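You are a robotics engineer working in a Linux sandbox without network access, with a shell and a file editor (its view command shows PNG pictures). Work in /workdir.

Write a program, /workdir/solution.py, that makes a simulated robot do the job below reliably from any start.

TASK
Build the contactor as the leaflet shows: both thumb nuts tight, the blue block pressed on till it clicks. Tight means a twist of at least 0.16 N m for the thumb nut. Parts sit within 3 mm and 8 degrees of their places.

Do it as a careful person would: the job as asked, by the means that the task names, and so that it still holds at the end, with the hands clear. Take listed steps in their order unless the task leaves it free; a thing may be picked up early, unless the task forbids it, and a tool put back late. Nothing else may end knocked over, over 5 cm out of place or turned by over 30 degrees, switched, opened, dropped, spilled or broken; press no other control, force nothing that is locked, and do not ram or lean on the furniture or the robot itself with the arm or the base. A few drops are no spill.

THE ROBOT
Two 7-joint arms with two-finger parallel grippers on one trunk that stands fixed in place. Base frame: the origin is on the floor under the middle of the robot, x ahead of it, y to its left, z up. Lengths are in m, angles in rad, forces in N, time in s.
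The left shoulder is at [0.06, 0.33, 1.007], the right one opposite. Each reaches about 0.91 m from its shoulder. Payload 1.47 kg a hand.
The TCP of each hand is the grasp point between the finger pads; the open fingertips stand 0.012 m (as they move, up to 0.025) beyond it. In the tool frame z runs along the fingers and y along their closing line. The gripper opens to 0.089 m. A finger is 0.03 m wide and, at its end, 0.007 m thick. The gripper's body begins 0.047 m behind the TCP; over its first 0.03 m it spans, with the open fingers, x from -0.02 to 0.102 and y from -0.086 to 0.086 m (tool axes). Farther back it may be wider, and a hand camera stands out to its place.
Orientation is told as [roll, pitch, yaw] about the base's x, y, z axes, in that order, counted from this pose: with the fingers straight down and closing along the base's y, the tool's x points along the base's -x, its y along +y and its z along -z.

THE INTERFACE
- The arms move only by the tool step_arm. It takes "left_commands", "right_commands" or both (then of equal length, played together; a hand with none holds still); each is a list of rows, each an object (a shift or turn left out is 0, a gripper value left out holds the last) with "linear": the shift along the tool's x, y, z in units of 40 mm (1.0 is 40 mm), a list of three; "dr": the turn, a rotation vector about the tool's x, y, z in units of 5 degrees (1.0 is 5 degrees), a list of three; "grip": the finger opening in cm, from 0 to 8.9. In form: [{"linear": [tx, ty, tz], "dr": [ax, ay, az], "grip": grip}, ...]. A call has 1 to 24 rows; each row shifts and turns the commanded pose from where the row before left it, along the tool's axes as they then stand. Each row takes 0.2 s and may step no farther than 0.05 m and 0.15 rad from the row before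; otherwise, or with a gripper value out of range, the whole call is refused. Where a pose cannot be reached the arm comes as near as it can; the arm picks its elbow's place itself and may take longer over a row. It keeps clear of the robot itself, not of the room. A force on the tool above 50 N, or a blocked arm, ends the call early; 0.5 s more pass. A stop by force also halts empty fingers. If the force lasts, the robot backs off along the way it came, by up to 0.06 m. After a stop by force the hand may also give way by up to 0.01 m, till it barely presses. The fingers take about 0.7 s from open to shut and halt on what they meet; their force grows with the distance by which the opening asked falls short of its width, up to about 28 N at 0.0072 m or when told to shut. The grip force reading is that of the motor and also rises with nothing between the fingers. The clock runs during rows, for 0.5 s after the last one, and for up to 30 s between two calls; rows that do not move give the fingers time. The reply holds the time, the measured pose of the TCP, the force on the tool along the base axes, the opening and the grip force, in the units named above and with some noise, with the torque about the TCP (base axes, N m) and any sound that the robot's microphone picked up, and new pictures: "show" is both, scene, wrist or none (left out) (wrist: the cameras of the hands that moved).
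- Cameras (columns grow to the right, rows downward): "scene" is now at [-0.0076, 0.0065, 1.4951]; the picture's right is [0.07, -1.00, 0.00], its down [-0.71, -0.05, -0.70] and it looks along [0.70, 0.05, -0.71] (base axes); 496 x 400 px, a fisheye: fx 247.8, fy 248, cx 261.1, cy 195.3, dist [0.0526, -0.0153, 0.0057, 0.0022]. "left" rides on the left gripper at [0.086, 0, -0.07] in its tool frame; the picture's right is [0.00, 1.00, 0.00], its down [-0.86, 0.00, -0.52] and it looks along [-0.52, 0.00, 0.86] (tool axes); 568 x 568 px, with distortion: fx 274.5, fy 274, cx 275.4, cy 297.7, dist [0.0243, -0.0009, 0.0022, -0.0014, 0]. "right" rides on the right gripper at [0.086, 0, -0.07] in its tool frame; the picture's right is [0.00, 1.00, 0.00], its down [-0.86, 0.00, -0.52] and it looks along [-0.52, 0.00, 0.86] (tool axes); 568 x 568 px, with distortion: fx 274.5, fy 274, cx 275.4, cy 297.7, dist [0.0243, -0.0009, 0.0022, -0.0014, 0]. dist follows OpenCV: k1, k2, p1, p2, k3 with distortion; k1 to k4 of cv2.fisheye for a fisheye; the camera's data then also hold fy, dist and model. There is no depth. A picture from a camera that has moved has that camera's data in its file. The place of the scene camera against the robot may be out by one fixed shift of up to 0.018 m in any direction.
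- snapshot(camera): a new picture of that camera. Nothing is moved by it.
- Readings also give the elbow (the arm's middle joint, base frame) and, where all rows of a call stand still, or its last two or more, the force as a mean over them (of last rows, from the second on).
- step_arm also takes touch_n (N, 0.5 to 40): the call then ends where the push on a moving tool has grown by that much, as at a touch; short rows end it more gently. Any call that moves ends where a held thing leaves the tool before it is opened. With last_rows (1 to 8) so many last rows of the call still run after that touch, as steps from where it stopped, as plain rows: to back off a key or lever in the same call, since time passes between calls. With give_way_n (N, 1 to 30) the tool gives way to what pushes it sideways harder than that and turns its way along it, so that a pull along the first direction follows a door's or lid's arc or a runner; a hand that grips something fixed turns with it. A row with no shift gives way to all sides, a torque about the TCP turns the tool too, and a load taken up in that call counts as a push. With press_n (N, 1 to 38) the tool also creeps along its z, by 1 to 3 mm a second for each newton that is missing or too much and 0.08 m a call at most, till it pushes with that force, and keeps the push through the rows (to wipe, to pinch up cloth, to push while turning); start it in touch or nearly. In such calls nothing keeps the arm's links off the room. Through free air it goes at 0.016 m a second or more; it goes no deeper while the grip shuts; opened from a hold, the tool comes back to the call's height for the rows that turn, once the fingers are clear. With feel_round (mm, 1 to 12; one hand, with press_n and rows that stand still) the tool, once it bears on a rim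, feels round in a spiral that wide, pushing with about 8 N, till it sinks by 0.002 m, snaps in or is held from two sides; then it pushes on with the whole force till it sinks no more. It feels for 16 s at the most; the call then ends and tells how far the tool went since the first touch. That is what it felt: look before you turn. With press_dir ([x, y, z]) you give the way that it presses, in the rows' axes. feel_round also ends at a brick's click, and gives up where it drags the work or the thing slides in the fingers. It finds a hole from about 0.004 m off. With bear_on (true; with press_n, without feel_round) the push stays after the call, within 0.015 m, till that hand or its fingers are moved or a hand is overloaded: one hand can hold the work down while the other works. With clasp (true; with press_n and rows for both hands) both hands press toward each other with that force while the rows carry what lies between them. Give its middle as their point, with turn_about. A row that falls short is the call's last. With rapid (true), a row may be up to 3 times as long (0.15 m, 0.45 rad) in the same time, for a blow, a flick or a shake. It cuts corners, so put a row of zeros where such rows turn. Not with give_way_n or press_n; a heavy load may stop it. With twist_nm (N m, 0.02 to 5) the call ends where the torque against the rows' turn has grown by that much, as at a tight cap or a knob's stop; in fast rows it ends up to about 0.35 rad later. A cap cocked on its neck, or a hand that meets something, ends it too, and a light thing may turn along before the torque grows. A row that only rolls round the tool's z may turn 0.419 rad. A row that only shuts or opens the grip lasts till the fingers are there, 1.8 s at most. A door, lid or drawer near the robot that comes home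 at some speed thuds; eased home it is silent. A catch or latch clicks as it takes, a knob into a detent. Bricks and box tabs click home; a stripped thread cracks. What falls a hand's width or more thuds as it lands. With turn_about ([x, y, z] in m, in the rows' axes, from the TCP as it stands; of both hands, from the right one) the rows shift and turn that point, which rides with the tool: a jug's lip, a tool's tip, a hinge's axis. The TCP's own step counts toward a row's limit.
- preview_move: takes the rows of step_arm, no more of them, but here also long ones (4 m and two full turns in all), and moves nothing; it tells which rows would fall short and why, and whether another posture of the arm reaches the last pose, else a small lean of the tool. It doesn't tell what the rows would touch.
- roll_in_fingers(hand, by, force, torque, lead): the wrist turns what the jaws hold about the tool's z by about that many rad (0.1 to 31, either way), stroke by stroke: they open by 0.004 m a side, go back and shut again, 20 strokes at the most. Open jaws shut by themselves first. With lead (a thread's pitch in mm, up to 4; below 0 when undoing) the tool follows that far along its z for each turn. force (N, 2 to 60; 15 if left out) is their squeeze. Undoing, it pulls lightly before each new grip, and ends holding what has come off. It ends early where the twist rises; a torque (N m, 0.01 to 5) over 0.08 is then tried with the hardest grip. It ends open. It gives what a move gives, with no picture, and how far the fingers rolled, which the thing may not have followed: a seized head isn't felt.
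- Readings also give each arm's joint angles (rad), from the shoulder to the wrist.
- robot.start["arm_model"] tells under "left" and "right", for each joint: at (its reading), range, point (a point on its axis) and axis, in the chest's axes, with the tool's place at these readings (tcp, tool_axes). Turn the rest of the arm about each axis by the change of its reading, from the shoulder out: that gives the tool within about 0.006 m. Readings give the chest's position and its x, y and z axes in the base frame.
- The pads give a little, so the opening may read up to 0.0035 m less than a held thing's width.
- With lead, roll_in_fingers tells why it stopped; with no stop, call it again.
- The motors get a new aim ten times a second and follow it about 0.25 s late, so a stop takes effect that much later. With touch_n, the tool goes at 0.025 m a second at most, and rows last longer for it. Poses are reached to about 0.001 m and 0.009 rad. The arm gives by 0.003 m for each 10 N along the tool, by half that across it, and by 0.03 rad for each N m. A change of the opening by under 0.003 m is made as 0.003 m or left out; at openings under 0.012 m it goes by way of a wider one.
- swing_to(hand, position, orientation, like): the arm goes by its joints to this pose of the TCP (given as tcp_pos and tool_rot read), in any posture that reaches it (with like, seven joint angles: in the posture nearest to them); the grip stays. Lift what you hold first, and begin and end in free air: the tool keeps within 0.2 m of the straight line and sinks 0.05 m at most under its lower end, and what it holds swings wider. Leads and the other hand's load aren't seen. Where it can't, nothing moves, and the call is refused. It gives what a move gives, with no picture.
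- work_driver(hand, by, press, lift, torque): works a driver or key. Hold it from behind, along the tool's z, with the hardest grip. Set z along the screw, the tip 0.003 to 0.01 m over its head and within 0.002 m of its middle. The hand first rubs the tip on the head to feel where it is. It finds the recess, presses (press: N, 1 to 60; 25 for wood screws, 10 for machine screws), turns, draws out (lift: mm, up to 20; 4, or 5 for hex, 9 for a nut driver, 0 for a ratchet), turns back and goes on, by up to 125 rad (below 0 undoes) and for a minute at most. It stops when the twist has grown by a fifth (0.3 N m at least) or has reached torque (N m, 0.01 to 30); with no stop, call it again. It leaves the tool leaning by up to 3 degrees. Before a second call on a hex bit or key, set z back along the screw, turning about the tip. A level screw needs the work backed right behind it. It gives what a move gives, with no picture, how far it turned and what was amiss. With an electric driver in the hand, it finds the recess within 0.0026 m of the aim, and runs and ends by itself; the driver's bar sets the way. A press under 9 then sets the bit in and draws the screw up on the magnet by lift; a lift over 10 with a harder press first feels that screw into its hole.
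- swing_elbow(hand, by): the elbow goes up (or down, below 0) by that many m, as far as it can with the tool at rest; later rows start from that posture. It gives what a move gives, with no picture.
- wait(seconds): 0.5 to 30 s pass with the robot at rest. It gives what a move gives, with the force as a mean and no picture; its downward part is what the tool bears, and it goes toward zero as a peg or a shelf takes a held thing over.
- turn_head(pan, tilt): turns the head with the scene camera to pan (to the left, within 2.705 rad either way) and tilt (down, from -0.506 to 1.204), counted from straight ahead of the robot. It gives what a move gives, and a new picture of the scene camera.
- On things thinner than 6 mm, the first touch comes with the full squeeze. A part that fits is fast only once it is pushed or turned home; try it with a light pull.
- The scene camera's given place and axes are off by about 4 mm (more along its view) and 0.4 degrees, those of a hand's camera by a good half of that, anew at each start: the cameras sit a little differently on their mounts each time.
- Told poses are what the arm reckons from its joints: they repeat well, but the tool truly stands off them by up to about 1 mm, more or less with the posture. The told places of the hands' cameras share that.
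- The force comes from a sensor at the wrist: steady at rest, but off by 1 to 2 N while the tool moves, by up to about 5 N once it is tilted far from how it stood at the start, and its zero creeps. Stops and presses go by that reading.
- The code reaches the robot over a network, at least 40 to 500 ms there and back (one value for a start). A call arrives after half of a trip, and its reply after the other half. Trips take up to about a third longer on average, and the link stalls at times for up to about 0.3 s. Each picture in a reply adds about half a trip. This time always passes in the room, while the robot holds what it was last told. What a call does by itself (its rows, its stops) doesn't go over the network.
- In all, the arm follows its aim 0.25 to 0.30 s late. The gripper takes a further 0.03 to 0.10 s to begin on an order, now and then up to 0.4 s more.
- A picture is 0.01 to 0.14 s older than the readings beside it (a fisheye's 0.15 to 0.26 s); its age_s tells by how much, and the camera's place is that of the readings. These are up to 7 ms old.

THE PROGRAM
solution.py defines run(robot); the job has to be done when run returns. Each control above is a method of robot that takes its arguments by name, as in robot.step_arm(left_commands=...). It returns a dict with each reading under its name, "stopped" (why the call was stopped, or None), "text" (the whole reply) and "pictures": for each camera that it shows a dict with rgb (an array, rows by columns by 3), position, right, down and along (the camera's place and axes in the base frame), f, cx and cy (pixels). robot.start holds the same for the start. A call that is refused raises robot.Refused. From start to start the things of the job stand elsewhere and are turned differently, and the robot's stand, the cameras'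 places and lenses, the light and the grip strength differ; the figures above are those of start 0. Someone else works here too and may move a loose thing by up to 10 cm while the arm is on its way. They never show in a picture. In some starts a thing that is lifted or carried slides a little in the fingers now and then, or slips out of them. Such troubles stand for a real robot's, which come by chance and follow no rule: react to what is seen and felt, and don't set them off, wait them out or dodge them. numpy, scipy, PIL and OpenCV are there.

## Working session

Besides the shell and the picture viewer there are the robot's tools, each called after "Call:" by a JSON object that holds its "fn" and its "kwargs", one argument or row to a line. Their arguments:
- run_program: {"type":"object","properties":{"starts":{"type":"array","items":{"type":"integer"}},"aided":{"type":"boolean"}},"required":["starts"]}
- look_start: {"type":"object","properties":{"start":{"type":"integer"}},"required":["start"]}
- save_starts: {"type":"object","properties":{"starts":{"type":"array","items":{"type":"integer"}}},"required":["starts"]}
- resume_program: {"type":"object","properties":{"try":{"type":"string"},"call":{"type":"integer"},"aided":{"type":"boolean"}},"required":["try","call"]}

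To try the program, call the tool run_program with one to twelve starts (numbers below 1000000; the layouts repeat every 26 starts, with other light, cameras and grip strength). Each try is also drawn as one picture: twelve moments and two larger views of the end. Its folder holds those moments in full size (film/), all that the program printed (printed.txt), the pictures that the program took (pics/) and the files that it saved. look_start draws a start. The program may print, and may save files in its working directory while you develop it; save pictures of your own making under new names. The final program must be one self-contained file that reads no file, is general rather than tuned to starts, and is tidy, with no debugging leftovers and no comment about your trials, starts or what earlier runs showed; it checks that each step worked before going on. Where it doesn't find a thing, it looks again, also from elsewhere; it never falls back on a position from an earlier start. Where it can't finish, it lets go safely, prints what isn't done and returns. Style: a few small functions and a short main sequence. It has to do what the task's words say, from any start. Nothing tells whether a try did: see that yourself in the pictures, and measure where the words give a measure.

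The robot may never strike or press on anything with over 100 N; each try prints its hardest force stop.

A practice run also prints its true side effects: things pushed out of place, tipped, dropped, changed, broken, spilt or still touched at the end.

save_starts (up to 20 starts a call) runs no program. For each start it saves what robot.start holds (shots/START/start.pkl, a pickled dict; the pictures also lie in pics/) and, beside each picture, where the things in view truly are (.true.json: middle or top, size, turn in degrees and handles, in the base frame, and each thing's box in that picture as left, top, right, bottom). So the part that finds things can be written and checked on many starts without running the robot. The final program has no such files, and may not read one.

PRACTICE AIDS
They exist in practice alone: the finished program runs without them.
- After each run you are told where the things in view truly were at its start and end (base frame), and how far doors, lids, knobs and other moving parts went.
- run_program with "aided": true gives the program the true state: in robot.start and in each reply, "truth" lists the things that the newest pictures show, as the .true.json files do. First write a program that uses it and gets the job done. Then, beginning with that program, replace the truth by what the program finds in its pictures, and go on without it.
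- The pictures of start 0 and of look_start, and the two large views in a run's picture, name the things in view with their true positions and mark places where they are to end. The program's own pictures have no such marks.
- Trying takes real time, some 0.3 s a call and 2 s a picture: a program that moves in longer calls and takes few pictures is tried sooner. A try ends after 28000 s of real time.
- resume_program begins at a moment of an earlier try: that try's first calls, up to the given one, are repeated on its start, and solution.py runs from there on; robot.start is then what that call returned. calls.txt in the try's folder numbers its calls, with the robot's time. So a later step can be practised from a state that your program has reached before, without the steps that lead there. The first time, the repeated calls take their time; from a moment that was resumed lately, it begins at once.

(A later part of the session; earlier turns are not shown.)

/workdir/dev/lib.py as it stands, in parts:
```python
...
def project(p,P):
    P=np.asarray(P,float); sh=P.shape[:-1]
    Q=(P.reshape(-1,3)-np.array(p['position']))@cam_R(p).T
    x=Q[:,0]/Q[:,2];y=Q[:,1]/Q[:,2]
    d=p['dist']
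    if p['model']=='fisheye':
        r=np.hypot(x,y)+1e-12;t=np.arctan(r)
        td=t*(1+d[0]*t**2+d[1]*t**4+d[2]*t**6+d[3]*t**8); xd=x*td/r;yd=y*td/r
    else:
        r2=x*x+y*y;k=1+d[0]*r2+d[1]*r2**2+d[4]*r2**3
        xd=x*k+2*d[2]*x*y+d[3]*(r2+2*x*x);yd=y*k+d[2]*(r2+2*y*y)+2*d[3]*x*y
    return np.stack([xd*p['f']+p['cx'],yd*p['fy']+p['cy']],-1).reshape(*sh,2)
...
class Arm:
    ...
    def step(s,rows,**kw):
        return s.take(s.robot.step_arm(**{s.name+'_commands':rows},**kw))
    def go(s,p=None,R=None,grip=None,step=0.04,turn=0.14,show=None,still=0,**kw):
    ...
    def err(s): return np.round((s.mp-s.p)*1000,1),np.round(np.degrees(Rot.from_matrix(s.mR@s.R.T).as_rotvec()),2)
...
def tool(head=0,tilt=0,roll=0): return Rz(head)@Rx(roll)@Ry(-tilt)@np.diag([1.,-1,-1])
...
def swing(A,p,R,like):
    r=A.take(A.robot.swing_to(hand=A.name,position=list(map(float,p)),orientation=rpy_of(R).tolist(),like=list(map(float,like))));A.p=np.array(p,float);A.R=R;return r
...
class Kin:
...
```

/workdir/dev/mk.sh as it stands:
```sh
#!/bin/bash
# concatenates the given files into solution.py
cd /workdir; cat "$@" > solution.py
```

View /workdir/pics/a.png

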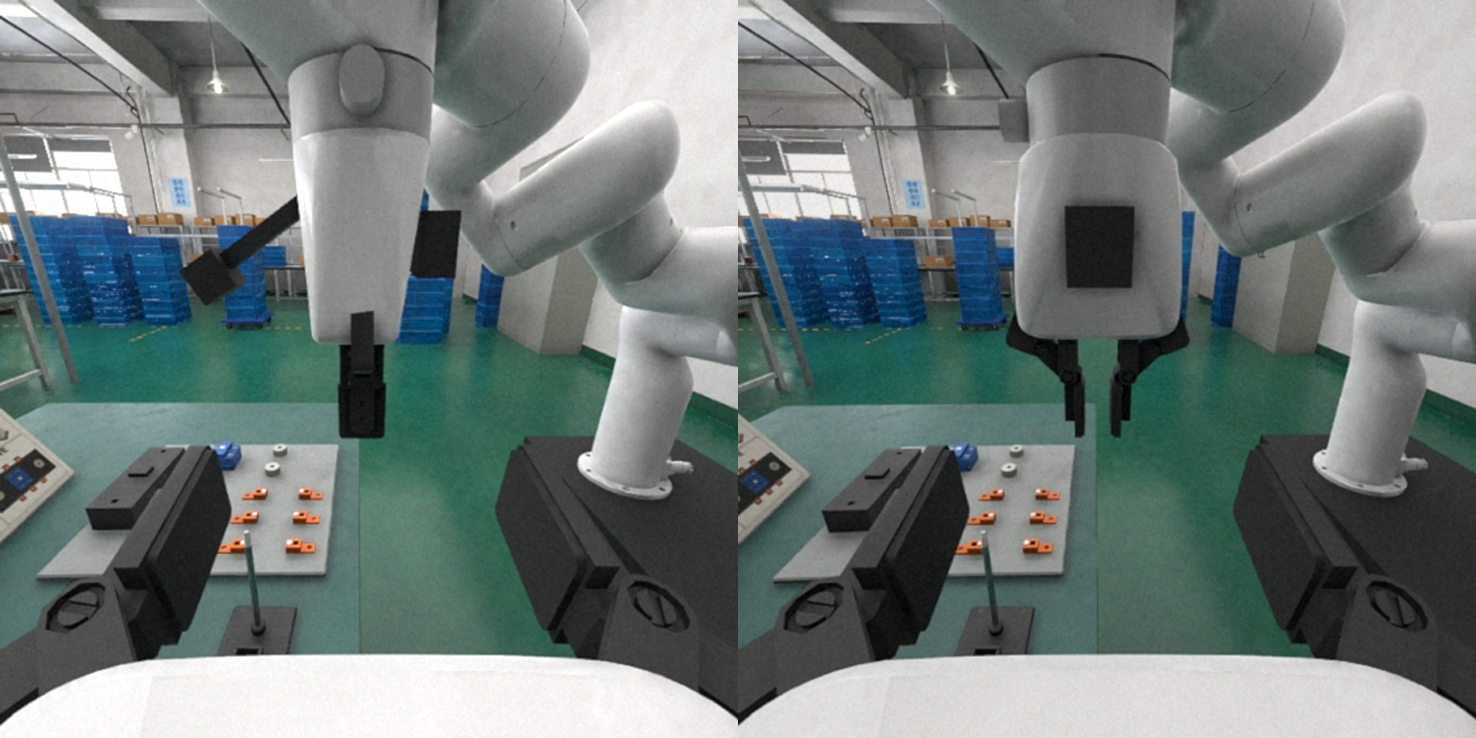

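```bash
cd /workdir
cat > dev/vis.py <<'E'
import cv2
import numpy as np
from scipy.ndimage import map_coordinates
from scipy.spatial.transform import Rotation

MM = 0.001


def pose(x=0.0, y=0.0, z=0.0, yaw=0.0):
    return nudge([x, y, z, 0, 0, np.radians(yaw)])


def nudge(d):
    T = np.eye(4)
    T[:3, 3], T[:3, :3] = d[:3], Rotation.from_rotvec(d[3:]).as_matrix()
    return T


def apply(T, points):
    return points @ T[:3, :3].T + T[:3, 3]


inv = np.linalg.inv


def yaw_of(T):
    return np.degrees(np.arctan2(T[1, 0], T[0, 0]))


def vec(T):
    return np.r_[T[:3, 3], Rotation.from_matrix(T[:3, :3]).as_rotvec()]


def box(w, d, z0, z1, x=0, y=0):
    return (x, y, w / 2, d / 2, z0, z1, 0)


def rod(dia, z0, z1, x=0, y=0):
    return (x, y, dia / 2, dia / 2, z0, z1, 1)


class Shape:
    """Upright boxes and rods; one of no height is a mark on a face."""

    def __init__(self, *pieces, like=None):
        self.pieces = np.array(pieces, float) * ([MM] * 6 + [1])
        self.solids = self.pieces[self.pieces[:, 5] > self.pieces[:, 4]]
        ref = self.pieces if like is None else like.pieces
        rows = np.vstack([self.outline(p, q) for p, q in zip(self.pieces, ref)])
        if like is None:
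            self.piece_of = np.concatenate([[i] * len(self.outline(p, p)) for i, p in enumerate(self.pieces)])
            p, t, radius, mark = rows[:, :3], rows[:, 3:6], rows[:, 6], rows[:, 7]
            a = np.where(np.abs(t[:, 2:]) > .5, [1., 0, 0], [0, 0, 1.])
            b = np.cross(t, a)
            filled = sum(self.holds(p + 1e-4 * (i * a + j * b)).astype(int) for i in (-1, 1) for j in (-1, 1))
            self.keep = (filled % 2 == 1) | (mark > 0) | (radius != 0)
            self.piece_of = self.piece_of[self.keep]
        else:
            self.keep = like.keep
        rows = rows[self.keep]
        self.points, self.tangents, self.radius = rows[:, :3], rows[:, 3:6], rows[:, 6]

    @staticmethod
    def outline(piece, ref):
        x, y, a, b, z0, z1, is_rod = piece
        out = []

        def spaced(length):
            n = max(1, int(length / (0.8 * MM + length / 40)))
            return (np.arange(n)[:, None] + .5) / n

        def line(p, q, length, radius=0.0):
            p, q = np.array(p), np.array(q)
            s = spaced(length)
            out.append(np.c_[p + s * (q - p), np.tile(np.r_[(q - p) / np.linalg.norm(q - p), radius, z0 == z1], (len(s), 1))])
        corners = [(x - a, y - b), (x + a, y - b), (x + a, y + b), (x - a, y + b)]
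        for z in ([z0] if ref[4] == ref[5] else [z0, z1]):
            if is_rod:
                w = 2 * np.pi * spaced(2 * np.pi * ref[2])
                out.append(np.c_[x + a * np.cos(w), y + a * np.sin(w), z + 0 * w, -np.sin(w), np.cos(w), 0 * w, 0 * w, 0 * w + (z0 == z1)])
            else:
                for i in range(4):
                    line((*corners[i], z), (*corners[(i + 1) % 4], z), 2 * ref[2 + i % 2])
        if ref[5] > ref[4]:
            for c, r in ([((x, y), a), ((x, y), -a)] if is_rod else [(c, 0) for c in corners]):
                line((*c, z0), (*c, z1), ref[5] - ref[4], r)
        return np.vstack(out)

    def holds(self, points):
        x, y, a, b, z0, z1, is_rod = self.solids.T
        u, v, z = (points[:, :1] - x) / a, (points[:, 1:2] - y) / b, points[:, 2:]
        across = np.where(is_rod, np.hypot(u, v), np.maximum(abs(u), abs(v)))
        return ((across < 1) & (z > z0) & (z < z1)).any(1)

    def hides(self, eye, points, grow=-0.1 * MM):
        x, y, a, b, z0, z1, is_rod = self.solids.T
        d = points - eye + 1e-12
        lo = (np.c_[x - a, y - b, z0] - grow - eye) / d[:, None]
        hi = (np.c_[x + a, y + b, z1] + grow - eye) / d[:, None]
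        near, far = np.minimum(lo, hi).max(2), np.maximum(lo, hi).min(2)
        ox, oy, dd = x - eye[0], y - eye[1], (d[:, :2] ** 2).sum(1)[:, None]
        mid = (d[:, :1] * ox + d[:, 1:2] * oy) / dd
        half = np.sqrt(np.maximum(mid ** 2 - (ox ** 2 + oy ** 2 - (a + grow) ** 2) / dd, 0))
        near = np.where(is_rod, np.maximum(near, mid - half), near)
        far = np.where(is_rod, np.minimum(far, mid + half), far)
        return (np.maximum(near, 0) < np.minimum(far, 1)).any(1)

    def edge_points(self, eye):
        side = np.cross(self.points - eye, [0, 0, 1])
        return self.points + side * (self.radius / np.linalg.norm(side, axis=1))[:, None]


def fingers(gap):
    lean = np.arcsin((gap / MM / 2 - 9) / 55)
    tip, y = 55 * np.cos(lean) - 30, gap / MM / 2
    return Shape(box(46, 172, -150, -47),
                 *[p for s in (-1, 1) for p in (box(32, 7, tip - 40, tip + .5, 0, s * (y + 3.5)),
                                                box(22, 12, tip - 46, tip - 10, 0, s * (y + 9)),
                                                box(30, 38, tip - 70, tip - 34, 0, s * (y + 21)))])


class Photo:
    def __init__(self, picture, gap=0.089):
        self.told = np.eye(4)
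        self.told[:3, 3] = picture['position']
        self.told[:3, :3] = Rotation.from_matrix(np.array([picture['right'], picture['down'], picture['along']]).T).as_matrix()
        self.camera = self.told
        self.focal, self.centre = np.array([picture['f'], picture['fy']]), np.array([picture['cx'], picture['cy']])
        self.dist = picture['dist']
        self.rgb = picture['rgb']
        self.image = cv2.GaussianBlur(picture['rgb'].astype(np.float32), (0, 0), 0.6)
        self.gap = gap

    def pixels(self, q):
        k1, k2, p1, p2, k3 = self.dist
        x, y = q[..., 0] / q[..., 2], q[..., 1] / q[..., 2]
        r = np.minimum(x * x + y * y, 4)
        k = 1 + r * (k1 + r * (k2 + r * k3))
        return np.stack([x * k + 2 * p1 * x * y + p2 * (r + 2 * x * x), y * k + p1 * (r + 2 * y * y) + 2 * p2 * x * y], -1) * self.focal + self.centre

    def project(self, points):
        return self.pixels(apply(inv(self.camera), points))

    def colours(self, uv):
        flat = uv.reshape(-1, 2)[:, ::-1].T
        return np.stack([map_coordinates(self.image[..., c], flat, order=1, mode='nearest') for c in range(3)], -1).reshape(*uv.shape[:-1], 3)


MOUNT = np.eye(4)
MOUNT[:3, 3] = [0.0862, 0, -0.0708]
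MOUNT[:3, :3] = np.array([[0, 1, 0], [-0.8557, 0, -0.5175], [-0.5175, 0, 0.8557]]).T


def visible_edges(photo, shape, T, others=()):
    eye = photo.camera[:3, 3]
    local = shape.edge_points(apply(inv(T), eye))
    world = apply(T, local)
    uv = photo.project(world)
    ok = (uv > 6).all(1) & (uv < np.array(photo.image.shape[1::-1]) - 7).all(1) & (apply(inv(photo.camera), world)[:, 2] > .02)
    ok &= ~shape.hides(apply(inv(T), eye), local)
    for s, U in [(fingers(photo.gap), photo.told @ inv(MOUNT)), *others]:
        ok &= ~s.hides(apply(inv(U), eye), apply(inv(U), world), 0.5 * MM)
    along = photo.project(apply(T, local + MM * shape.tangents)) - uv
    length = np.linalg.norm(along, axis=1)
    normal = along[:, ::-1] * [1, -1] / (length[:, None] + 1e-9)
    i = np.flatnonzero(ok & (length > .25))
    d = uv[i][None] - uv[i][:, None]
    across = abs((d * normal[i][:, None]).sum(2))
    crowded = ((np.linalg.norm(d, axis=2) < 6) & (across > .6) & (across < 2.8) & (abs(normal[i] @ normal[i].T) > .985)).any(1)
    i = i[~crowded]
    return i, local[i], uv[i], normal[i]


def edge_offsets(photo, uv, normal, reach):
    s = np.arange(-reach - 1, reach + 1.01, .5)
    along = normal[:, ::-1] * [-1, 1]
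    grid = uv[:, None, None] + s[:, None, None] * normal[:, None, None] + np.array([-1., 0, 1])[:, None] * along[:, None, None]
    profile = photo.colours(grid).mean(2)
    g = np.linalg.norm(profile[:, 2:] - profile[:, :-2], axis=2)
    left, mid, right = g[:, :-2], g[:, 1:-1], g[:, 2:]
    s = s[2:-2]
    score = np.where((mid >= left) & (mid > right), mid * np.exp(-(s / reach) ** 2), 0)
    k = np.arange(len(uv)), score.argmax(1)
    offset = s[k[1]] + .25 * (right[k] - left[k]) / np.maximum(2 * mid[k] - left[k] - right[k], 1e-6)
    strength = np.where(score[k] > 0, mid[k], 0)
    return np.where(strength > 0, offset, 0), strength
E
cat > dev/fitm.py <<'E'
import sys,pickle;sys.path.insert(0,'dev')
from vis import *
np.set_printoptions(precision=3,suppress=True,linewidth=150)
S=(-1,1)
def m_base(p): return [box(p['L'],p['W'],0,p['h'])]+[q for s in S for q in (
  box(p['t'],p['iw']+2*p['t'],p['h'],p['wh'],s*(p['il']+p['t'])/2),
  *[box((p['il']-p['gap'])/2,p['t'],p['h'],p['wh'],s*(p['il']+p['gap'])/4,k*(p['iw']+p['t'])/2) for k in S],
  rod(p['cd'],p['h'],p['ch'],s*p['sx']),rod(p['sd'],p['ch'],p['top'],s*p['sx']))]
def m_pad(p): return [box(p['L'],p['W'],0,p['h'])]
def m_core(p): return [box(p['L'],p['W'],0,p['h']),box(p['cw'],p['W'],p['h'],p['top'])]+[box(p['ow'],p['W'],p['h'],p['top'],s*(p['L']-p['ow'])/2) for s in S]+[box(p['sw'],p['W'],p['top'],p['top'],s*p['sx']) for s in S]
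def m_coil(p): return [box(p['L'],p['W'],0,p['t']),box(p['L'],p['W'],p['h']-p['t'],p['h']),box(p['hl'],p['hw'],p['h'],p['h'])]
def m_carrier(p): return [box(p['L'],p['W'],p['z0'],p['z1']),box(68,16,0,p['z0'])]+[q for k in(-1,0,1) for q in (box(p['pl'],p['pw'],p['z1'],p['z2'],k*p['px']),box(p['nl'],p['nw'],p['z2'],p['top'],k*p['px']))]+[rod(p['hd'],p['z1'],p['z1'],s*p['sx']) for s in S]
def m_housing(p): return [box(p['L'],p['W'],0,p['h'])]+[q for k in(-1,0,1) for q in (box(p['pl'],p['pw'],p['h'],p['h'],k*p['px']),*[box(p['nl'],p['nw'],p['h'],p['top'],k*p['px'],s*p['ny']) for s in S])]+[box(p['hl'],p['hw'],p['h'],p['h'],s*p['sx']) for s in S]
def m_terminal(p): return [box(p['W'],p['bl'],0,p['h'],0,-18+p['bl']/2),box(p['W'],p['ll'],0,p['t'],0,-18+p['bl']+p['ll']/2),box(p['hl'],p['hw'],p['h'],p['h'],0,p['hy']),rod(p['dd'],p['dz'],p['dz'],0,p['dy']),rod(p['ed'],p['t'],p['t'],0,p['ey'])]
def m_bridge(p): return [box(p['L'],p['W'],0,p['h']),box(p['hl'],p['hw'],p['h'],p['h'])]
def m_cover(p): return [box(p['L'],p['W'],p['z0'],p['h']),box(p['bl'],p['bw'],p['h'],p['top'])]+[box(p['hl'],p['hw'],p['h'],p['h'],s*p['sx']) for s in S]
def m_block(p): return [box(p['L'],p['W'],0,p['h']),box(p['bl'],p['bw'],p['h'],p['top']),box(p['q'],p['q'],p['qz'],p['qz'])]+[rod(p['d'],p['dz'],p['dz'],s*p['sx'],k*p['sy']) for s in S for k in S]
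def m_nut(p): return [rod(p['d'],0,p['h']),rod(p['hd'],p['h'],p['h'])]
P=dict(base=dict(L=176,W=66,h=6,t=3,iw=20,il=70,wh=18,gap=24,cd=13,ch=10,sx=62,sd=6,top=128),
 pad=dict(L=67,W=18,h=8),core=dict(L=68,W=18,h=10,cw=16,ow=8,top=36,sw=2.5,sx=30),coil=dict(L=48,W=46,t=2,h=24,hl=17.5,hw=19.5),
 carrier=dict(L=141,W=18,z0=5,z1=15,pl=10,pw=10,z2=41,px=34,nl=5,nw=5,top=52,hd=7.5,sx=62),
 housing=dict(L=150,W=58,h=70,pl=11.5,pw=11.5,px=34,nl=4.5,nw=4.5,top=80,ny=18,hl=7.5,hw=7.5,sx=62),
 terminal=dict(W=14,bl=20,ll=16,h=10,t=3,hl=6,hw=6,hy=-5,dd=6.5,dz=11,dy=-12,ed=6,ey=11),
 bridge=dict(L=14,W=32,h=9,hl=6,hw=6),cover=dict(L=150,W=58,z0=4,h=37,bl=20,bw=26,top=43,hl=7.5,hw=7.5,sx=62),
 block=dict(L=42,W=44,h=24,bl=42,bw=20,top=31,q=8,qz=32,d=7,dz=24.5,sx=11,sy=16),nut=dict(d=23,h=12,hd=6.5))
M={k:globals()['m_'+k] for k in P}
OBJ=[('base','base',pose(.602,0,.74,-91))]+[('lmat',n,pose(x,y,.748,-90)) for n,x,y in(('pad',.584,.196),('core',.659,.196),('coil',.599,.326),('carrier',.744,.231),('housing',.829,.292))]
for y in(-.16,-.21,-.26): OBJ+=[('rmat','terminal',pose(.574,y,.748,90)),('rmat','terminal',pose(.658,y,.748,-90)),('rmat','bridge',pose(.73,y,.748,-90))]
OBJ+=[('rmat','cover',pose(.825,-.27,.748,-90)),('rmat','block',pose(.735,-.35,.748,-90)),('rmat','nut',pose(.645,-.32,.748,-90)),('rmat','nut',pose(.645,-.38,.748,-90))]
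st,LOG=pickle.load(open('runs/006_start3/log.pkl','rb'))
PH=[(t,n,Photo(r['pictures'][n],r[n+'_finger_gap'])) for t,n,r in LOG[:54]]
def overlay(ph,items,sc=3,crop=None):
    im=cv2.resize(ph.rgb[:,:,::-1],None,fx=sc,fy=sc,interpolation=cv2.INTER_CUBIC);al=[]
    for sh,T,oth in items:
        i,l,uv,n=visible_edges(ph,sh,T,oth);al.append(uv)
        for u in uv: cv2.circle(im,tuple(np.round(((u+.5)*sc-.5)*8).astype(int)),6,(0,255,0),-1,cv2.LINE_AA,3)
    if crop:
        c=np.vstack(al);c=((c.min(0)+c.max(0))/2*sc)
        im=cv2.getRectSubPix(im,crop,tuple(map(float,np.round(c)+.5)))
    return im
E
cat > dev/fit1.py <<'E'
exec(open('dev/fitm.py').read())
import scipy.sparse as sp
CAL={'left':np.eye(4),'right':np.eye(4)}
PO=[o[2].copy() for o in OBJ]
DV=[np.zeros(6) for _ in PH]
import os
if os.path.exists('dev/fit.pkl') and len(sys.argv)>1:
    CAL,PO,DV,P0=pickle.load(open('dev/fit.pkl','rb'))
    for k in P:
        if k not in sys.argv[1:]: P[k].update({a:b for a,b in P0[k].items() if a in P[k]})
    sched=[(4,0,1),(4,1,1),(3,1,1),(3,1,1),(2,1,1),(2,1,1),(2,1,1)]
else: sched=[(7,0,0),(5,0,0),(4,0,0),(4,0,1),(4,1,1),(3,1,1),(3,1,1),(2,1,1),(2,1,1)]
keys=[(k,a) for k in P for a in P[k]]
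for reach,dims,views in sched:
    SH={k:Shape(*M[k](P[k])) for k in P}
    DS={(k,a):Shape(*M[k]({**P[k],a:P[k][a]+.01}),like=SH[k]) for k,a in keys} if dims else {}
    N=12+6*len(OBJ)+6*len(PH)+len(keys);H=np.zeros((N,N));g=np.zeros(N);res={}
    for vi,(tag,hand,ph) in enumerate(PH):
        ph.camera=ph.told@CAL[hand]@nudge(DV[vi])
        for oi,(t,k,_) in enumerate(OBJ):
            if t!=tag: continue
            T=PO[oi]
            i,l,uv,n=visible_edges(ph,SH[k],T,[(SH[o[1]],PO[j]) for j,o in enumerate(OBJ) if j!=oi and o[0]==tag and o[1] not in('terminal','bridge')])
            if len(i)<5: continue
            off,s=edge_offsets(ph,uv,n,reach)
            w=np.clip(s/15,0,1)**2*np.maximum(1-(off/(reach*.7))**2,0)**2
            res.setdefault(k,[]).append(off[s>10])
            q=apply(inv(ph.camera)@T,l);E=np.eye(6)*1e-6
            Jc=np.array([((ph.pixels(apply(nudge(-e),q))-uv)*n).sum(1)/1e-6 for e in E]).T
            Jo=np.array([((ph.project(apply(T@nudge(e),l))-uv)*n).sum(1)/1e-6 for e in E]).T
            cols=list(range(6) if hand=='left' else range(6,12))+list(12+6*oi+np.arange(6))+list(12+6*len(OBJ)+6*vi+np.arange(6));J=[Jc,Jo,Jc]
            eye=apply(inv(T),ph.camera[:3,3])
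            for ki,key in enumerate(keys):
                if key[0]==k and dims:
                    J.append((((ph.project(apply(T,DS[key].edge_points(eye)[i]))-uv)*n).sum(1)/.01)[:,None]);cols.append(N-len(keys)+ki)
            J=np.hstack(J);H[np.ix_(cols,cols)]+=J.T@(J*w[:,None]);g[cols]+=J.T@(w*off)
    sv=np.array([.0003]*3+[.0005]*3) if views else np.full(6,1e-7)
    sig=np.r_[[.005]*3,[.01]*3,[.005]*3,[.01]*3,np.tile([.003,.003,.0002 if views else 1e-7,1e-7,1e-7,.02],len(OBJ)),np.tile(sv,len(PH)),np.full(len(keys),1.)]
    H+=np.diag(1/sig**2);a=12+6*len(OBJ);g[a:a+6*len(PH)]-=np.concatenate(DV)/np.tile(sv,len(PH))**2
    for oi in range(len(OBJ)): H[12+6*oi+2,12+6*oi+2]+=1e10;g[12+6*oi+2]-=1e10*(PO[oi][2,3]-OBJ[oi][2][2,3])
    d=np.linalg.solve(H,g)
    CAL['left']=CAL['left']@nudge(d[:6]);CAL['right']=CAL['right']@nudge(d[6:12])
    for oi in range(len(OBJ)): PO[oi]=PO[oi]@nudge(d[12+6*oi:18+6*oi])
    for vi in range(len(PH)): DV[vi]=DV[vi]+d[a+6*vi:a+6*vi+6]
    for ki,(k,b) in enumerate(keys): P[k][b]+=d[N-len(keys)+ki]
    print(reach,{k:round(float(np.median(abs(np.concatenate(v)))),2) for k,v in res.items()})
for h in CAL: print(h,vec(CAL[h])*1000)
for k in P: print(k,' '.join(f'{a}={b:.2f}' for a,b in P[k].items()))
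for o,T in zip(OBJ,PO): print(o[1],T[:3,3]*1000,round(yaw_of(T),2))
print(np.std(DV,0)*1000)
pickle.dump((CAL,PO,DV,P),open('dev/fit.pkl','wb'))
E
sed -i 's/^def fingers(gap):/import functools\n@functools.lru_cache(None)\ndef fingers(gap):/' dev/vis.py
time python3 dev/fit1.py
```

```text
7 {'base': 2.09, 'pad': 2.39, 'core': 2.38, 'coil': 2.2, 'carrier': 1.98, 'housing': 3.3, 'terminal': 2.91, 'bridge': 2.76, 'block': 3.04, 'nut': 3.8, 'cover': 2.85}
5 {'base': 1.45, 'pad': 0.78, 'core': 1.04, 'coil': 0.81, 'carrier': 1.01, 'housing': 2.28, 'terminal': 2.16, 'bridge': 1.77, 'block': 1.72, 'nut': 2.62, 'cover': 1.99}
4 {'base': 1.17, 'pad': 0.57, 'core': 0.49, 'coil': 0.52, 'carrier': 0.56, 'housing': 1.67, 'terminal': 1.73, 'bridge': 1.12, 'block': 1.4, 'nut': 2.06, 'cover': 1.61}
4 {'base': 1.08, 'pad': 0.55, 'core': 0.47, 'coil': 0.52, 'carrier': 0.48, 'housing': 1.45, 'terminal': 1.65, 'bridge': 1.01, 'block': 1.38, 'nut': 1.87, 'cover': 1.71}
4 {'base': 0.84, 'pad': 0.56, 'core': 0.39, 'coil': 0.43, 'carrier': 0.34, 'housing': 1.12, 'terminal': 1.26, 'bridge': 0.57, 'block': 1.35, 'nut': 1.65, 'cover': 1.42}
3 {'base': 0.42, 'pad': 0.3, 'core': 0.3, 'coil': 0.12, 'carrier': 0.23, 'housing': 0.44, 'terminal': 0.71, 'bridge': 0.27, 'block': 0.83, 'nut': 1.17, 'cover': 0.66}
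3 {'base': 0.37, 'pad': 0.27, 'core': 0.3, 'coil': 0.11, 'carrier': 0.21, 'housing': 0.24, 'terminal': 0.54, 'bridge': 0.22, 'block': 0.71, 'nut': 1.03, 'cover': 0.48}
2 {'base': 0.31, 'pad': 0.27, 'core': 0.29, 'coil': 0.11, 'carrier': 0.19, 'housing': 0.18, 'terminal': 0.4, 'bridge': 0.17, 'block': 0.53, 'nut': 0.85, 'cover': 0.35}
2 {'base': 0.29, 'pad': 0.25, 'core': 0.27, 'coil': 0.11, 'carrier': 0.18, 'housing': 0.15, 'terminal': 0.34, 'bridge': 0.15, 'block': 0.49, 'nut': 0.83, 'cover': 0.27}
left [-1.942  1.364 -0.61  -2.38   1.465  0.847]
right [ 1.898  1.023 -1.508 -0.403  0.142 -5.607]
base L=175.08 W=65.76 h=5.69 t=1.96 iw=20.53 il=70.28 wh=20.34 gap=24.04 cd=14.00 ch=7.82 sx=61.85 sd=5.69 top=127.07
pad L=66.88 W=17.77 h=6.57
core L=67.97 W=17.86 h=10.40 cw=15.94 ow=7.87 top=35.54 sw=2.19 sx=30.06
coil L=49.23 W=46.20 t=2.12 h=23.74 hl=17.11 hw=19.09
carrier L=140.77 W=17.74 z0=4.28 z1=13.78 pl=10.01 pw=9.95 z2=38.57 px=34.04 nl=4.95 nw=4.97 top=50.87 hd=7.22 sx=62.03
housing L=150.23 W=58.20 h=71.96 pl=11.67 pw=11.68 px=34.02 nl=5.11 nw=5.98 top=78.93 ny=18.49 hl=7.26 hw=7.32 sx=62.09
terminal W=13.86 bl=18.23 ll=17.06 h=10.04 t=2.55 hl=5.67 hw=6.78 hy=-6.51 dd=6.67 dz=11.07 dy=-13.60 ed=5.70 ey=10.56
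bridge L=13.98 W=31.80 h=9.01 hl=5.70 hw=5.75
cover L=148.76 W=57.68 z0=4.47 h=35.87 bl=19.35 bw=25.80 top=41.47 hl=7.29 hw=7.32 sx=61.54
block L=42.40 W=45.25 h=24.19 bl=43.08 bw=19.44 top=30.54 q=8.12 qz=32.49 d=6.44 dz=24.15 sx=10.98 sy=15.49
nut d=22.99 h=12.67 hd=6.08
base [601.251   0.747 740.   ] -91.32
pad [583.638 196.164 748.004] -90.01
core [658.914 196.17  748.   ] -89.96
coil [598.553 326.341 748.   ] -89.91
carrier [743.856 231.411 747.998] -89.9
housing [828.762 291.609 748.   ] -89.87
terminal [ 573.631 -160.608  747.998] 90.3
terminal [ 658.724 -160.3    748.   ] -89.43
bridge [ 729.601 -160.054  747.997] -89.81
terminal [ 572.562 -210.38   747.998] 89.87
terminal [ 658.808 -209.849  748.003] -89.56
bridge [ 729.82  -209.627  748.   ] -89.76
terminal [ 572.379 -259.819  748.001] 90.19
terminal [ 658.933 -259.455  748.004] -89.6
bridge [ 729.978 -259.178  748.003] -89.81
cover [ 824.316 -268.952  748.   ] -89.74
block [ 735.45  -352.158  747.997] -89.3
nut [ 645.32  -318.95   747.999] -92.96
nut [ 645.074 -379.531  748.   ] -91.17
[0.487 0.345 0.274 0.29  0.29  0.287]
real	0m22.469s
user	0m36.038s
sys	0m1.246s
```

```bash
cd /workdir; python3 dev/fit1.py terminal cover nut block >/dev/null;  python3 dev/fit1.py x | grep -v '^[34] '; cat > dev/ov1.py <<'E'
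exec(open('dev/fitm.py').read())
CAL,PO,DV,P=pickle.load(open('dev/fit.pkl','rb'))
SH={k:Shape(*M[k](P[k])) for k in P}
ims=[]
for a in sys.argv[1:]:
    vi,oi,sc=map(int,a.split(','))
    t,h,ph=PH[vi];ph.camera=ph.told@CAL[h]@nudge(DV[vi])
    ims.append(overlay(ph,[(SH[OBJ[oi][1]],PO[oi],[])],sc,(500,400)))
while len(ims)%3: ims.append(ims[0]*0)
cv2.imwrite('pics/a.png',np.vstack([np.hstack(ims[i:i+3]) for i in range(0,len(ims),3)]))
E
python3 dev/ov1.py 7,0,3 5,0,2 18,1,4 18,2,4 25,3,4 30,4,3 42,10,6 49,16,4 49,17,6
```

```text
2 {'base': 0.21, 'pad': 0.27, 'core': 0.29, 'coil': 0.11, 'carrier': 0.18, 'housing': 0.15, 'terminal': 0.19, 'bridge': 0.12, 'block': 0.47, 'nut': 0.49, 'cover': 0.17}
2 {'base': 0.21, 'pad': 0.25, 'core': 0.27, 'coil': 0.11, 'carrier': 0.18, 'housing': 0.13, 'terminal': 0.17, 'bridge': 0.11, 'block': 0.44, 'nut': 0.44, 'cover': 0.13}
2 {'base': 0.21, 'pad': 0.25, 'core': 0.26, 'coil': 0.11, 'carrier': 0.18, 'housing': 0.13, 'terminal': 0.16, 'bridge': 0.1, 'block': 0.43, 'nut': 0.42, 'cover': 0.12}
left [-2.038  1.303 -0.597 -2.28   1.568  1.148]
right [ 2.841  1.288 -2.146  0.616 -1.517 -4.577]
base L=174.64 W=65.56 h=6.14 t=2.61 iw=19.54 il=69.29 wh=22.15 gap=24.05 cd=13.53 ch=6.90 sx=61.93 sd=5.79 top=126.55
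pad L=66.89 W=17.76 h=6.57
core L=67.95 W=17.83 h=10.42 cw=15.96 ow=7.84 top=35.72 sw=2.13 sx=30.07
coil L=49.21 W=46.17 t=2.39 h=23.74 hl=17.11 hw=19.08
carrier L=140.77 W=17.74 z0=4.28 z1=13.77 pl=10.01 pw=9.95 z2=38.55 px=34.04 nl=4.96 nw=4.97 top=50.86 hd=7.22 sx=62.03
housing L=150.22 W=58.20 h=71.97 pl=11.67 pw=11.68 px=34.02 nl=5.10 nw=6.10 top=78.97 ny=18.54 hl=7.26 hw=7.32 sx=62.09
terminal W=13.99 bl=18.10 ll=17.28 h=9.94 t=2.44 hl=5.71 hw=6.77 hy=-6.55 dd=6.59 dz=10.98 dy=-14.03 ed=5.77 ey=10.44
bridge L=14.06 W=31.96 h=9.00 hl=5.72 hw=5.77
cover L=149.48 W=57.91 z0=4.52 h=35.98 bl=19.96 bw=26.01 top=41.67 hl=7.35 hw=7.37 sx=61.82
block L=38.79 W=45.55 h=24.10 bl=40.16 bw=19.45 top=30.52 q=8.18 qz=32.46 d=6.05 dz=23.95 sx=11.17 sy=15.69
nut d=22.92 h=13.78 hd=6.24
base [601.448   0.847 740.   ] -91.36
pad [583.696 196.268 748.004] -90.03
core [658.99  196.259 748.   ] -89.97
coil [598.648 326.425 748.   ] -89.93
carrier [743.915 231.468 747.998] -89.91
housing [828.839 291.641 748.   ] -89.88
terminal [ 573.649 -160.35   747.999] 90.19
terminal [ 658.495 -160.096  748.001] -89.42
bridge [ 729.67 -159.98  748.  ] -89.89
terminal [ 573.704 -210.126  748.   ] 90.02
terminal [ 658.561 -209.91   748.002] -89.71
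bridge [ 729.799 -209.768  748.   ] -89.87
terminal [ 573.792 -259.961  748.001] 89.97
terminal [ 658.635 -259.738  748.001] -89.65
bridge [ 729.899 -259.578  748.001] -89.86
cover [ 824.596 -269.369  748.   ] -89.85
block [ 735.255 -351.495  748.   ] -89.76
nut [ 645.427 -319.579  747.998] -90.2
nut [ 645.468 -379.413  748.   ] -93.37
[0.535 0.298 0.231 0.246 0.266 0.25 ]
```

View /workdir/pics/a.png

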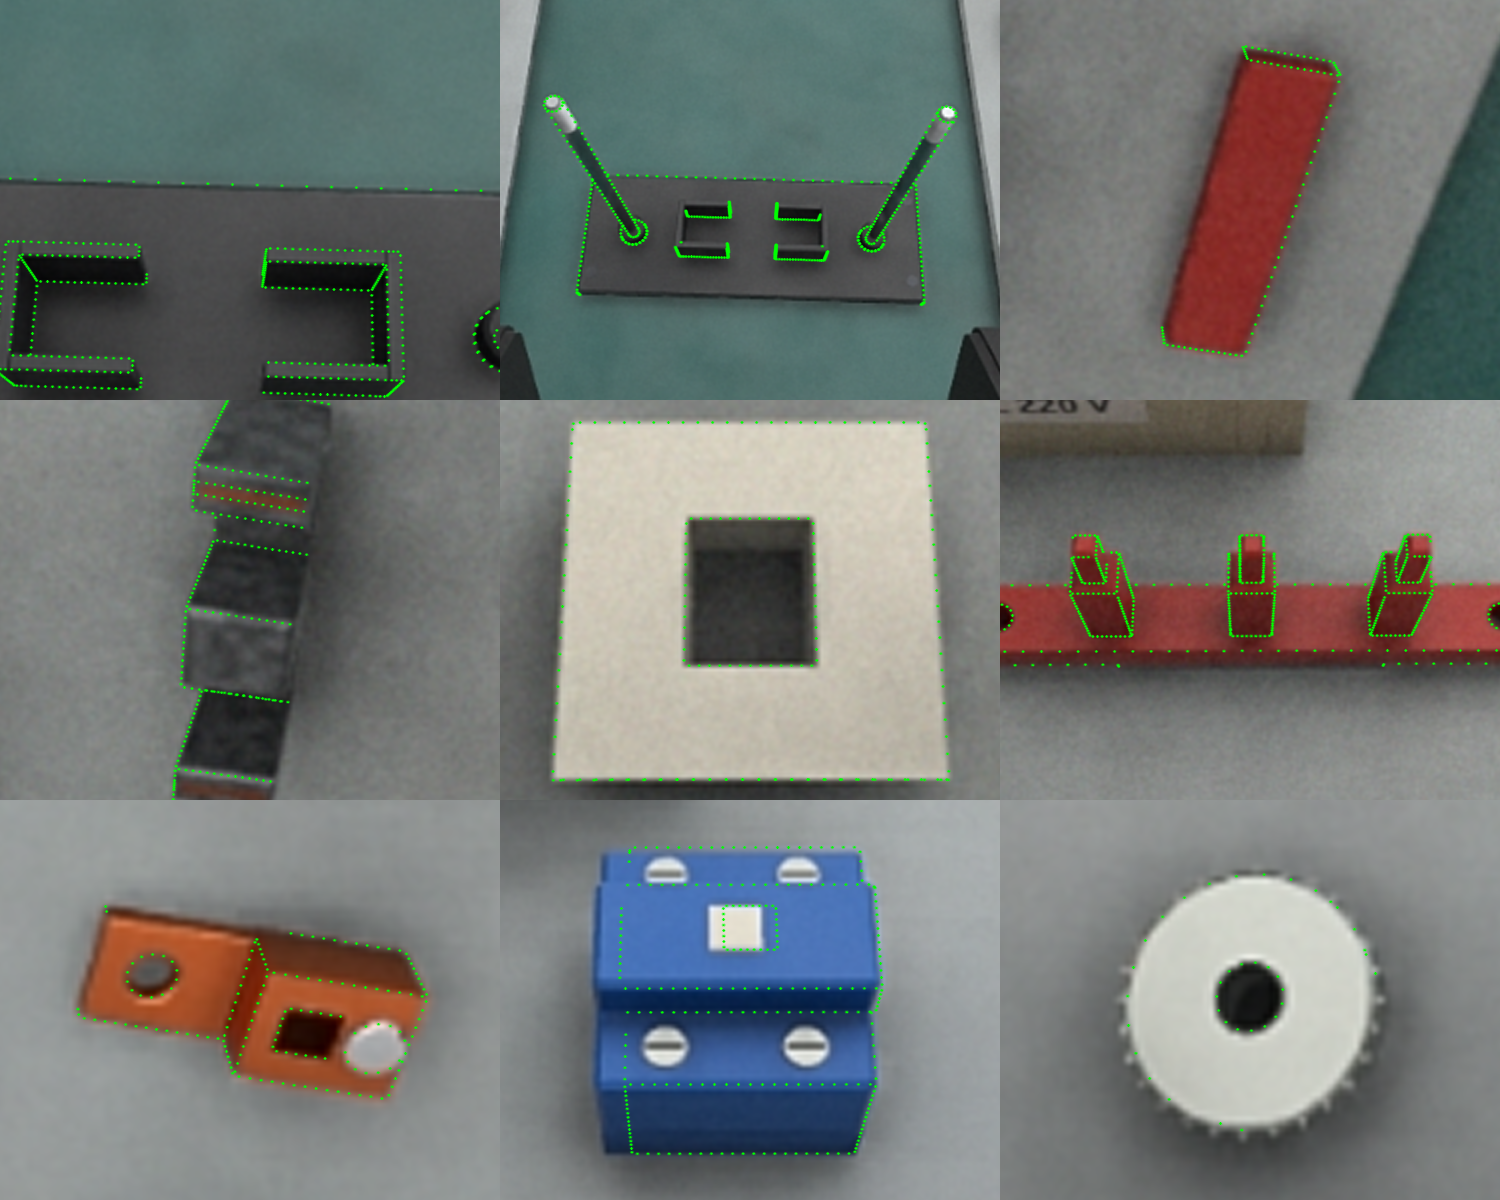

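```bash
cd /workdir; python3 - <<'E'
import pickle,sys
s=open('dev/fitm.py').read()
s=s.replace("block=dict(L=42,W=44,h=24,bl=42,bw=20,top=31,q=8,qz=32,d=7,dz=24.5,sx=11,sy=16),nut=dict(d=23,h=12,hd=6.5)","block=dict(L=43.5,W=45.5,h=24,bl=43.5,bw=19.5,top=31,q=8,qz=32.4,d=7,dz=24.5,sx=11,sy=16),nut=dict(d=23,h=14,hd=6.3)")
open('dev/fitm.py','w').write(s)
CAL,PO,DV,P=pickle.load(open('dev/fit.pkl','rb'));PO[16][1,3]=-.3494;pickle.dump((CAL,PO,DV,P),open('dev/fit.pkl','wb'))
E
python3 dev/fit1.py block nut | grep -v '^[34] ' | sed -n 3,16p
cat > dev/e4.py <<'E'

def run(robot):
    L=Arm(robot,'left');R=Arm(robot,'right')
    K=Kin(robot.start,'right')
    swing(L,[0.55,0.38,1.0],tool(0,15),[0,0,0,2,0,1,0])
    swing(R,[0.55,-0.38,1.0],tool(0,15),[0,0,0,2,0,1,0])
    def e(tag): print(tag,*R.err(),R.r['time_s'])
    for p,T in (([0.6,-0.2,0.82],tool(0,0)),([0.58,0,0.9],tool(90,0)),([0.58,0.03,0.85],tool(0,10))):
        R.go(p,T);e('go')
        R.step([{}]);e(' still')
        R.step([{}]*5);e(' still')
        for i in range(3): R.go(p,T);e(' corr')
    for ax in range(3):
        a=R.mp.copy();o=[]
        for d in (.2,.2,.2,.2,-.2,-.2,-.2,-.2,1,-1):
            v=np.zeros(3);v[ax]=d/1000
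            R.step([{'linear':list(R.R.T@v/.04)}]);o.append(np.round((R.mp-a)*1000,1).tolist())
        print(o)
    for g in (2,1.8,1.4,1.0,0.6,0,1.0,3):
        r=R.step([{'grip':g}]);print(g,r['right_finger_gap'],r['right_grasp_force'],end='; ')
    print()
    R.go([0.7,-0.1,0.93],tool(0,10),grip=0.04)
    R.go([0.759,-0.062,0.92],tool(0,25))
    R.go([0.759,-0.062,0.85]);R.step([{'grip':0}])
    R.go(R.p+[0,0,0.012]);R.go([0.59,-0.062,0.862],step=0.02)
    r=R.go([0.59,-0.062,0.847],step=0.001,touch_n=4)
    R.step([{'grip':4}]);r=R.go([0.59,-0.062,0.93],show='wrist');t=[t for t in r['truth'] if 'base' in t['name']][0];print(t)
    s=np.array(t['centre'][:2])+0.062*np.array([np.cos(np.radians(t['yaw'])),np.sin(np.radians(t['yaw']))])
    for dx,dy in ((0,20),(0,24),(0,28),(0,32),(0,40),(0,55),(0,62),(14,28),(20,0),(28,0),(0,0)):
        R.go([s[0]-dx/1000,s[1]-dy/1000,0.90],tool(0,0),grip=0.014);R.go()
        r=R.go(R.p-[0,0,0.085],step=0.003,touch_n=2.5);print(dx,dy,bool(r['stopped']),'stud top above tips',round((0.868-(R.mp[2]-0.025))*1000,1),r['right_wrist_force'],r['right_finger_gap'])
        R.go([s[0]-dx/1000,s[1]-dy/1000,0.90])
    print(r['right_joint angles'])
E
dev/mk.sh dev/lib.py dev/e4.py
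```

```text
2 {'base': 0.21, 'pad': 0.25, 'core': 0.26, 'coil': 0.11, 'carrier': 0.18, 'housing': 0.13, 'terminal': 0.16, 'bridge': 0.1, 'block': 0.27, 'nut': 0.35, 'cover': 0.12}
left [-2.035  1.3   -0.627 -2.288  1.575  1.134]
right [ 2.858  1.291 -2.251  0.624 -1.408 -4.555]
base L=174.68 W=65.58 h=6.16 t=2.61 iw=19.55 il=69.31 wh=22.17 gap=24.06 cd=13.53 ch=6.91 sx=61.94 sd=5.80 top=126.50
pad L=66.90 W=17.77 h=6.58
core L=67.96 W=17.83 h=10.43 cw=15.96 ow=7.84 top=35.73 sw=2.13 sx=30.07
coil L=49.22 W=46.18 t=2.39 h=23.75 hl=17.11 hw=19.08
carrier L=140.79 W=17.74 z0=4.28 z1=13.78 pl=10.01 pw=9.95 z2=38.56 px=34.05 nl=4.96 nw=4.97 top=50.87 hd=7.22 sx=62.04
housing L=150.24 W=58.21 h=71.98 pl=11.67 pw=11.68 px=34.03 nl=5.10 nw=6.10 top=78.98 ny=18.54 hl=7.26 hw=7.33 sx=62.10
terminal W=13.99 bl=18.11 ll=17.30 h=9.96 t=2.45 hl=5.71 hw=6.74 hy=-6.52 dd=6.57 dz=10.99 dy=-14.05 ed=5.80 ey=10.46
bridge L=14.08 W=31.97 h=9.02 hl=5.72 hw=5.76
cover L=149.57 W=57.93 z0=4.56 h=36.02 bl=20.01 bw=26.01 top=41.71 hl=7.36 hw=7.38 sx=61.85
block L=43.74 W=45.83 h=23.36 bl=43.77 bw=19.44 top=30.69 q=8.17 qz=32.66 d=6.83 dz=25.02 sx=10.98 sy=16.48
nut d=22.83 h=13.95 hd=6.27
```

Call:
{"fn": "run_program", "kwargs": {
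  "starts": [3],
  "aided": true
}}

```text
start 3: the program ran to its end; ended at 181 s after 117 calls; force stops 0; side effects: none; picture: runs/007_start3/film.png
truly, at the start (base frame, m): contactor base middle [0.761, 0.0, 0.804], turned -92.0 degrees; buffer pad middle [0.584, 0.196, 0.752], turned -90.0 degrees; magnet core middle [0.659, 0.196, 0.766], turned -90.0 degrees; contactor coil middle [0.599, 0.326, 0.76], turned -90.0 degrees; return spring middle [0.684, 0.351, 0.77], turned -90.0 degrees; return spring middle [0.684, 0.301, 0.77], turned -90.0 degrees; armature carrier middle [0.744, 0.231, 0.774], turned -90.0 degrees; contactor housing middle [0.829, 0.292, 0.788], turned -90.0 degrees; copper terminal middle [0.574, -0.16, 0.754], turned 90.0 degrees; copper terminal middle [0.658, -0.16, 0.754], turned -90.0 degrees; contact bridge middle [0.73, -0.16, 0.752], turned -90.0 degrees; copper terminal middle [0.574, -0.21, 0.754], turned 90.0 degrees; copper terminal middle [0.658, -0.21, 0.754], turned -90.0 degrees; contact bridge middle [0.73, -0.21, 0.752], turned -90.0 degrees; copper terminal middle [0.574, -0.26, 0.754], turned 90.0 degrees; copper terminal middle [0.658, -0.26, 0.754], turned -90.0 degrees
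truly, at the end (base frame, m): contactor base middle [0.591, 0.0, 0.804], turned -91.0 degrees; buffer pad middle [0.584, 0.196, 0.752], turned -90.0 degrees; magnet core middle [0.659, 0.196, 0.766], turned -90.0 degrees; contactor coil middle [0.599, 0.326, 0.76], turned -90.0 degrees; return spring middle [0.684, 0.351, 0.77], turned -90.0 degrees; armature carrier middle [0.744, 0.231, 0.774], turned -90.0 degrees; contactor housing middle [0.829, 0.292, 0.788], turned -90.0 degrees; copper terminal middle [0.574, -0.16, 0.754], turned 90.0 degrees; copper terminal middle [0.658, -0.16, 0.754], turned -90.0 degrees; contact bridge middle [0.73, -0.16, 0.752], turned -90.0 degrees; copper terminal middle [0.574, -0.21, 0.754], turned 90.0 degrees; copper terminal middle [0.658, -0.21, 0.754], turned -90.0 degrees; contact bridge middle [0.73, -0.21, 0.752], turned -90.0 degrees; copper terminal middle [0.574, -0.26, 0.754], turned 90.0 degrees; copper terminal middle [0.658, -0.26, 0.754], turned -90.0 degrees; contact bridge middle [0.73, -0.26, 0.752], turned -90.0 degrees
go [ 1.8 -0.3  0.1] [-0.23  0.   -0.21] 9.1
 still [ 1.2 -0.1 -0.4] [-0.11  0.   -0.21] 9.9
 still [ 1.2 -0.1 -0.3] [-0.11  0.   -0.21] 11.6
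 corr [ 0.2  0.4 -0.5] [-0.11  0.   -0.21] 12.5
 corr [-0.2 -0.7  0.6] [-0.11 -0.11  0.32] 13.4
 corr [ 0.2  0.2 -0.5] [ 0.29 -0.23 -0.21] 14.3
go [0.2 0.1 0.2] [-0.17  0.23  0.5 ] 17.4
 still [ 0.3 -0.3  0.2] [-0.11  0.11  0.27] 18.2
 still [ 0.3 -0.3  0.2] [-0.11  0.11  0.27] 19.9
 corr [-0.9  0.6  0. ] [-0.11  0.17 -0.3 ] 20.9
 corr [0.4 0.1 0.2] [ 0.4  -0.11  0.22] 21.8
 corr [0.2 0.1 0. ] [-0.11  0.17  0.16] 22.7
go [ 0.3 -0.6 -0.3] [ 0.11  0.09 -0.07] 25.7
 still [-0.3 -0.5  0.4] [ 0.    0.09 -0.02] 26.6
 still [-0.3 -0.5  0.4] [ 0.    0.09 -0.02] 28.3
 corr [ 0.   0.2 -0.6] [ 0.    0.09 -0.02] 29.1
 corr [-0.5 -0.6  0.1] [-0.17 -0.37 -0.05] 30.0
 corr [0.8 0.6 0.1] [-0.    0.09  0.02] 30.9
[[-0.3, 0.0, -0.3], [-0.3, 0.0, -0.3], [0.9, -0.3, -0.1], [0.9, -0.2, -0.1], [0.9, -0.2, 0.0], [0.9, -0.2, -0.1], [-0.1, 0.1, -0.2], [0.0, 0.0, -0.1], [0.7, -0.3, -0.4], [-0.2, 0.2, -0.3]]
[[0.1, 0.0, 0.0], [0.1, 0.0, 0.0], [0.1, 0.0, 0.0], [0.1, 0.0, 0.0], [0.1, 0.0, 0.0], [0.1, 0.0, 0.0], [0.1, 0.0, 0.0], [0.1, 0.0, 0.0], [0.3, 0.6, 0.0], [0.1, -0.3, 0.1]]
[[0.0, 0.1, 0.0], [-0.1, 0.1, 0.0], [0.0, 0.2, 1.1], [0.0, 0.1, 1.0], [0.0, 0.1, 1.0], [0.0, 0.1, 1.0], [0.0, 0.1, 1.0], [-0.1, 0.1, 0.0], [-0.1, 0.3, 1.1], [-0.2, 0.4, 0.0]]
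2 0.0196 0.1; 1.8 0.0196 0.0; 1.4 0.0136 0.1; 1.0 0.0092 0.1; 0.6 0.0064 0.1; 0 0.0 20.3; 1.0 0.01 0.1; 3 0.03 0.0; 
{'name': 'contactor base', 'centre': [0.591, 0.0, 0.804], 'size': [0.176, 0.066, 0.128], 'yaw': -91.0, 'tilt': 0, 'foot_top_z': [0.74, 0.868]}
0 20 True stud top above tips 7.4 [-0.4, -0.3, 0.5] 0.014
0 24 True stud top above tips 41.2 [-0.3, -0.8, 0.0] 0.0136
0 28 True stud top above tips 44.7 [-0.3, -0.8, -0.3] 0.0136
0 32 True stud top above tips 49.0 [0.3, -1.0, 0.5] 0.0136
0 40 True stud top above tips 56.4 [-0.2, 0.1, -0.2] 0.014
0 55 True stud top above tips 61.9 [-0.5, -0.6, 0.3] 0.014
0 62 False stud top above tips 77.8 [-0.2, 0.1, -0.3] 0.014
14 28 True stud top above tips 71.2 [-0.8, -0.7, 0.5] 0.014
20 0 True stud top above tips 71.3 [-0.1, -0.2, -0.3] 0.014
28 0 True stud top above tips 71.4 [0.0, -0.1, 0.6] 0.014
0 0 True stud top above tips 71.5 [-0.6, -0.2, 0.2] 0.014
[0.401, 0.578, 0.079, 1.677, -0.056, 0.89, 0.503]
```

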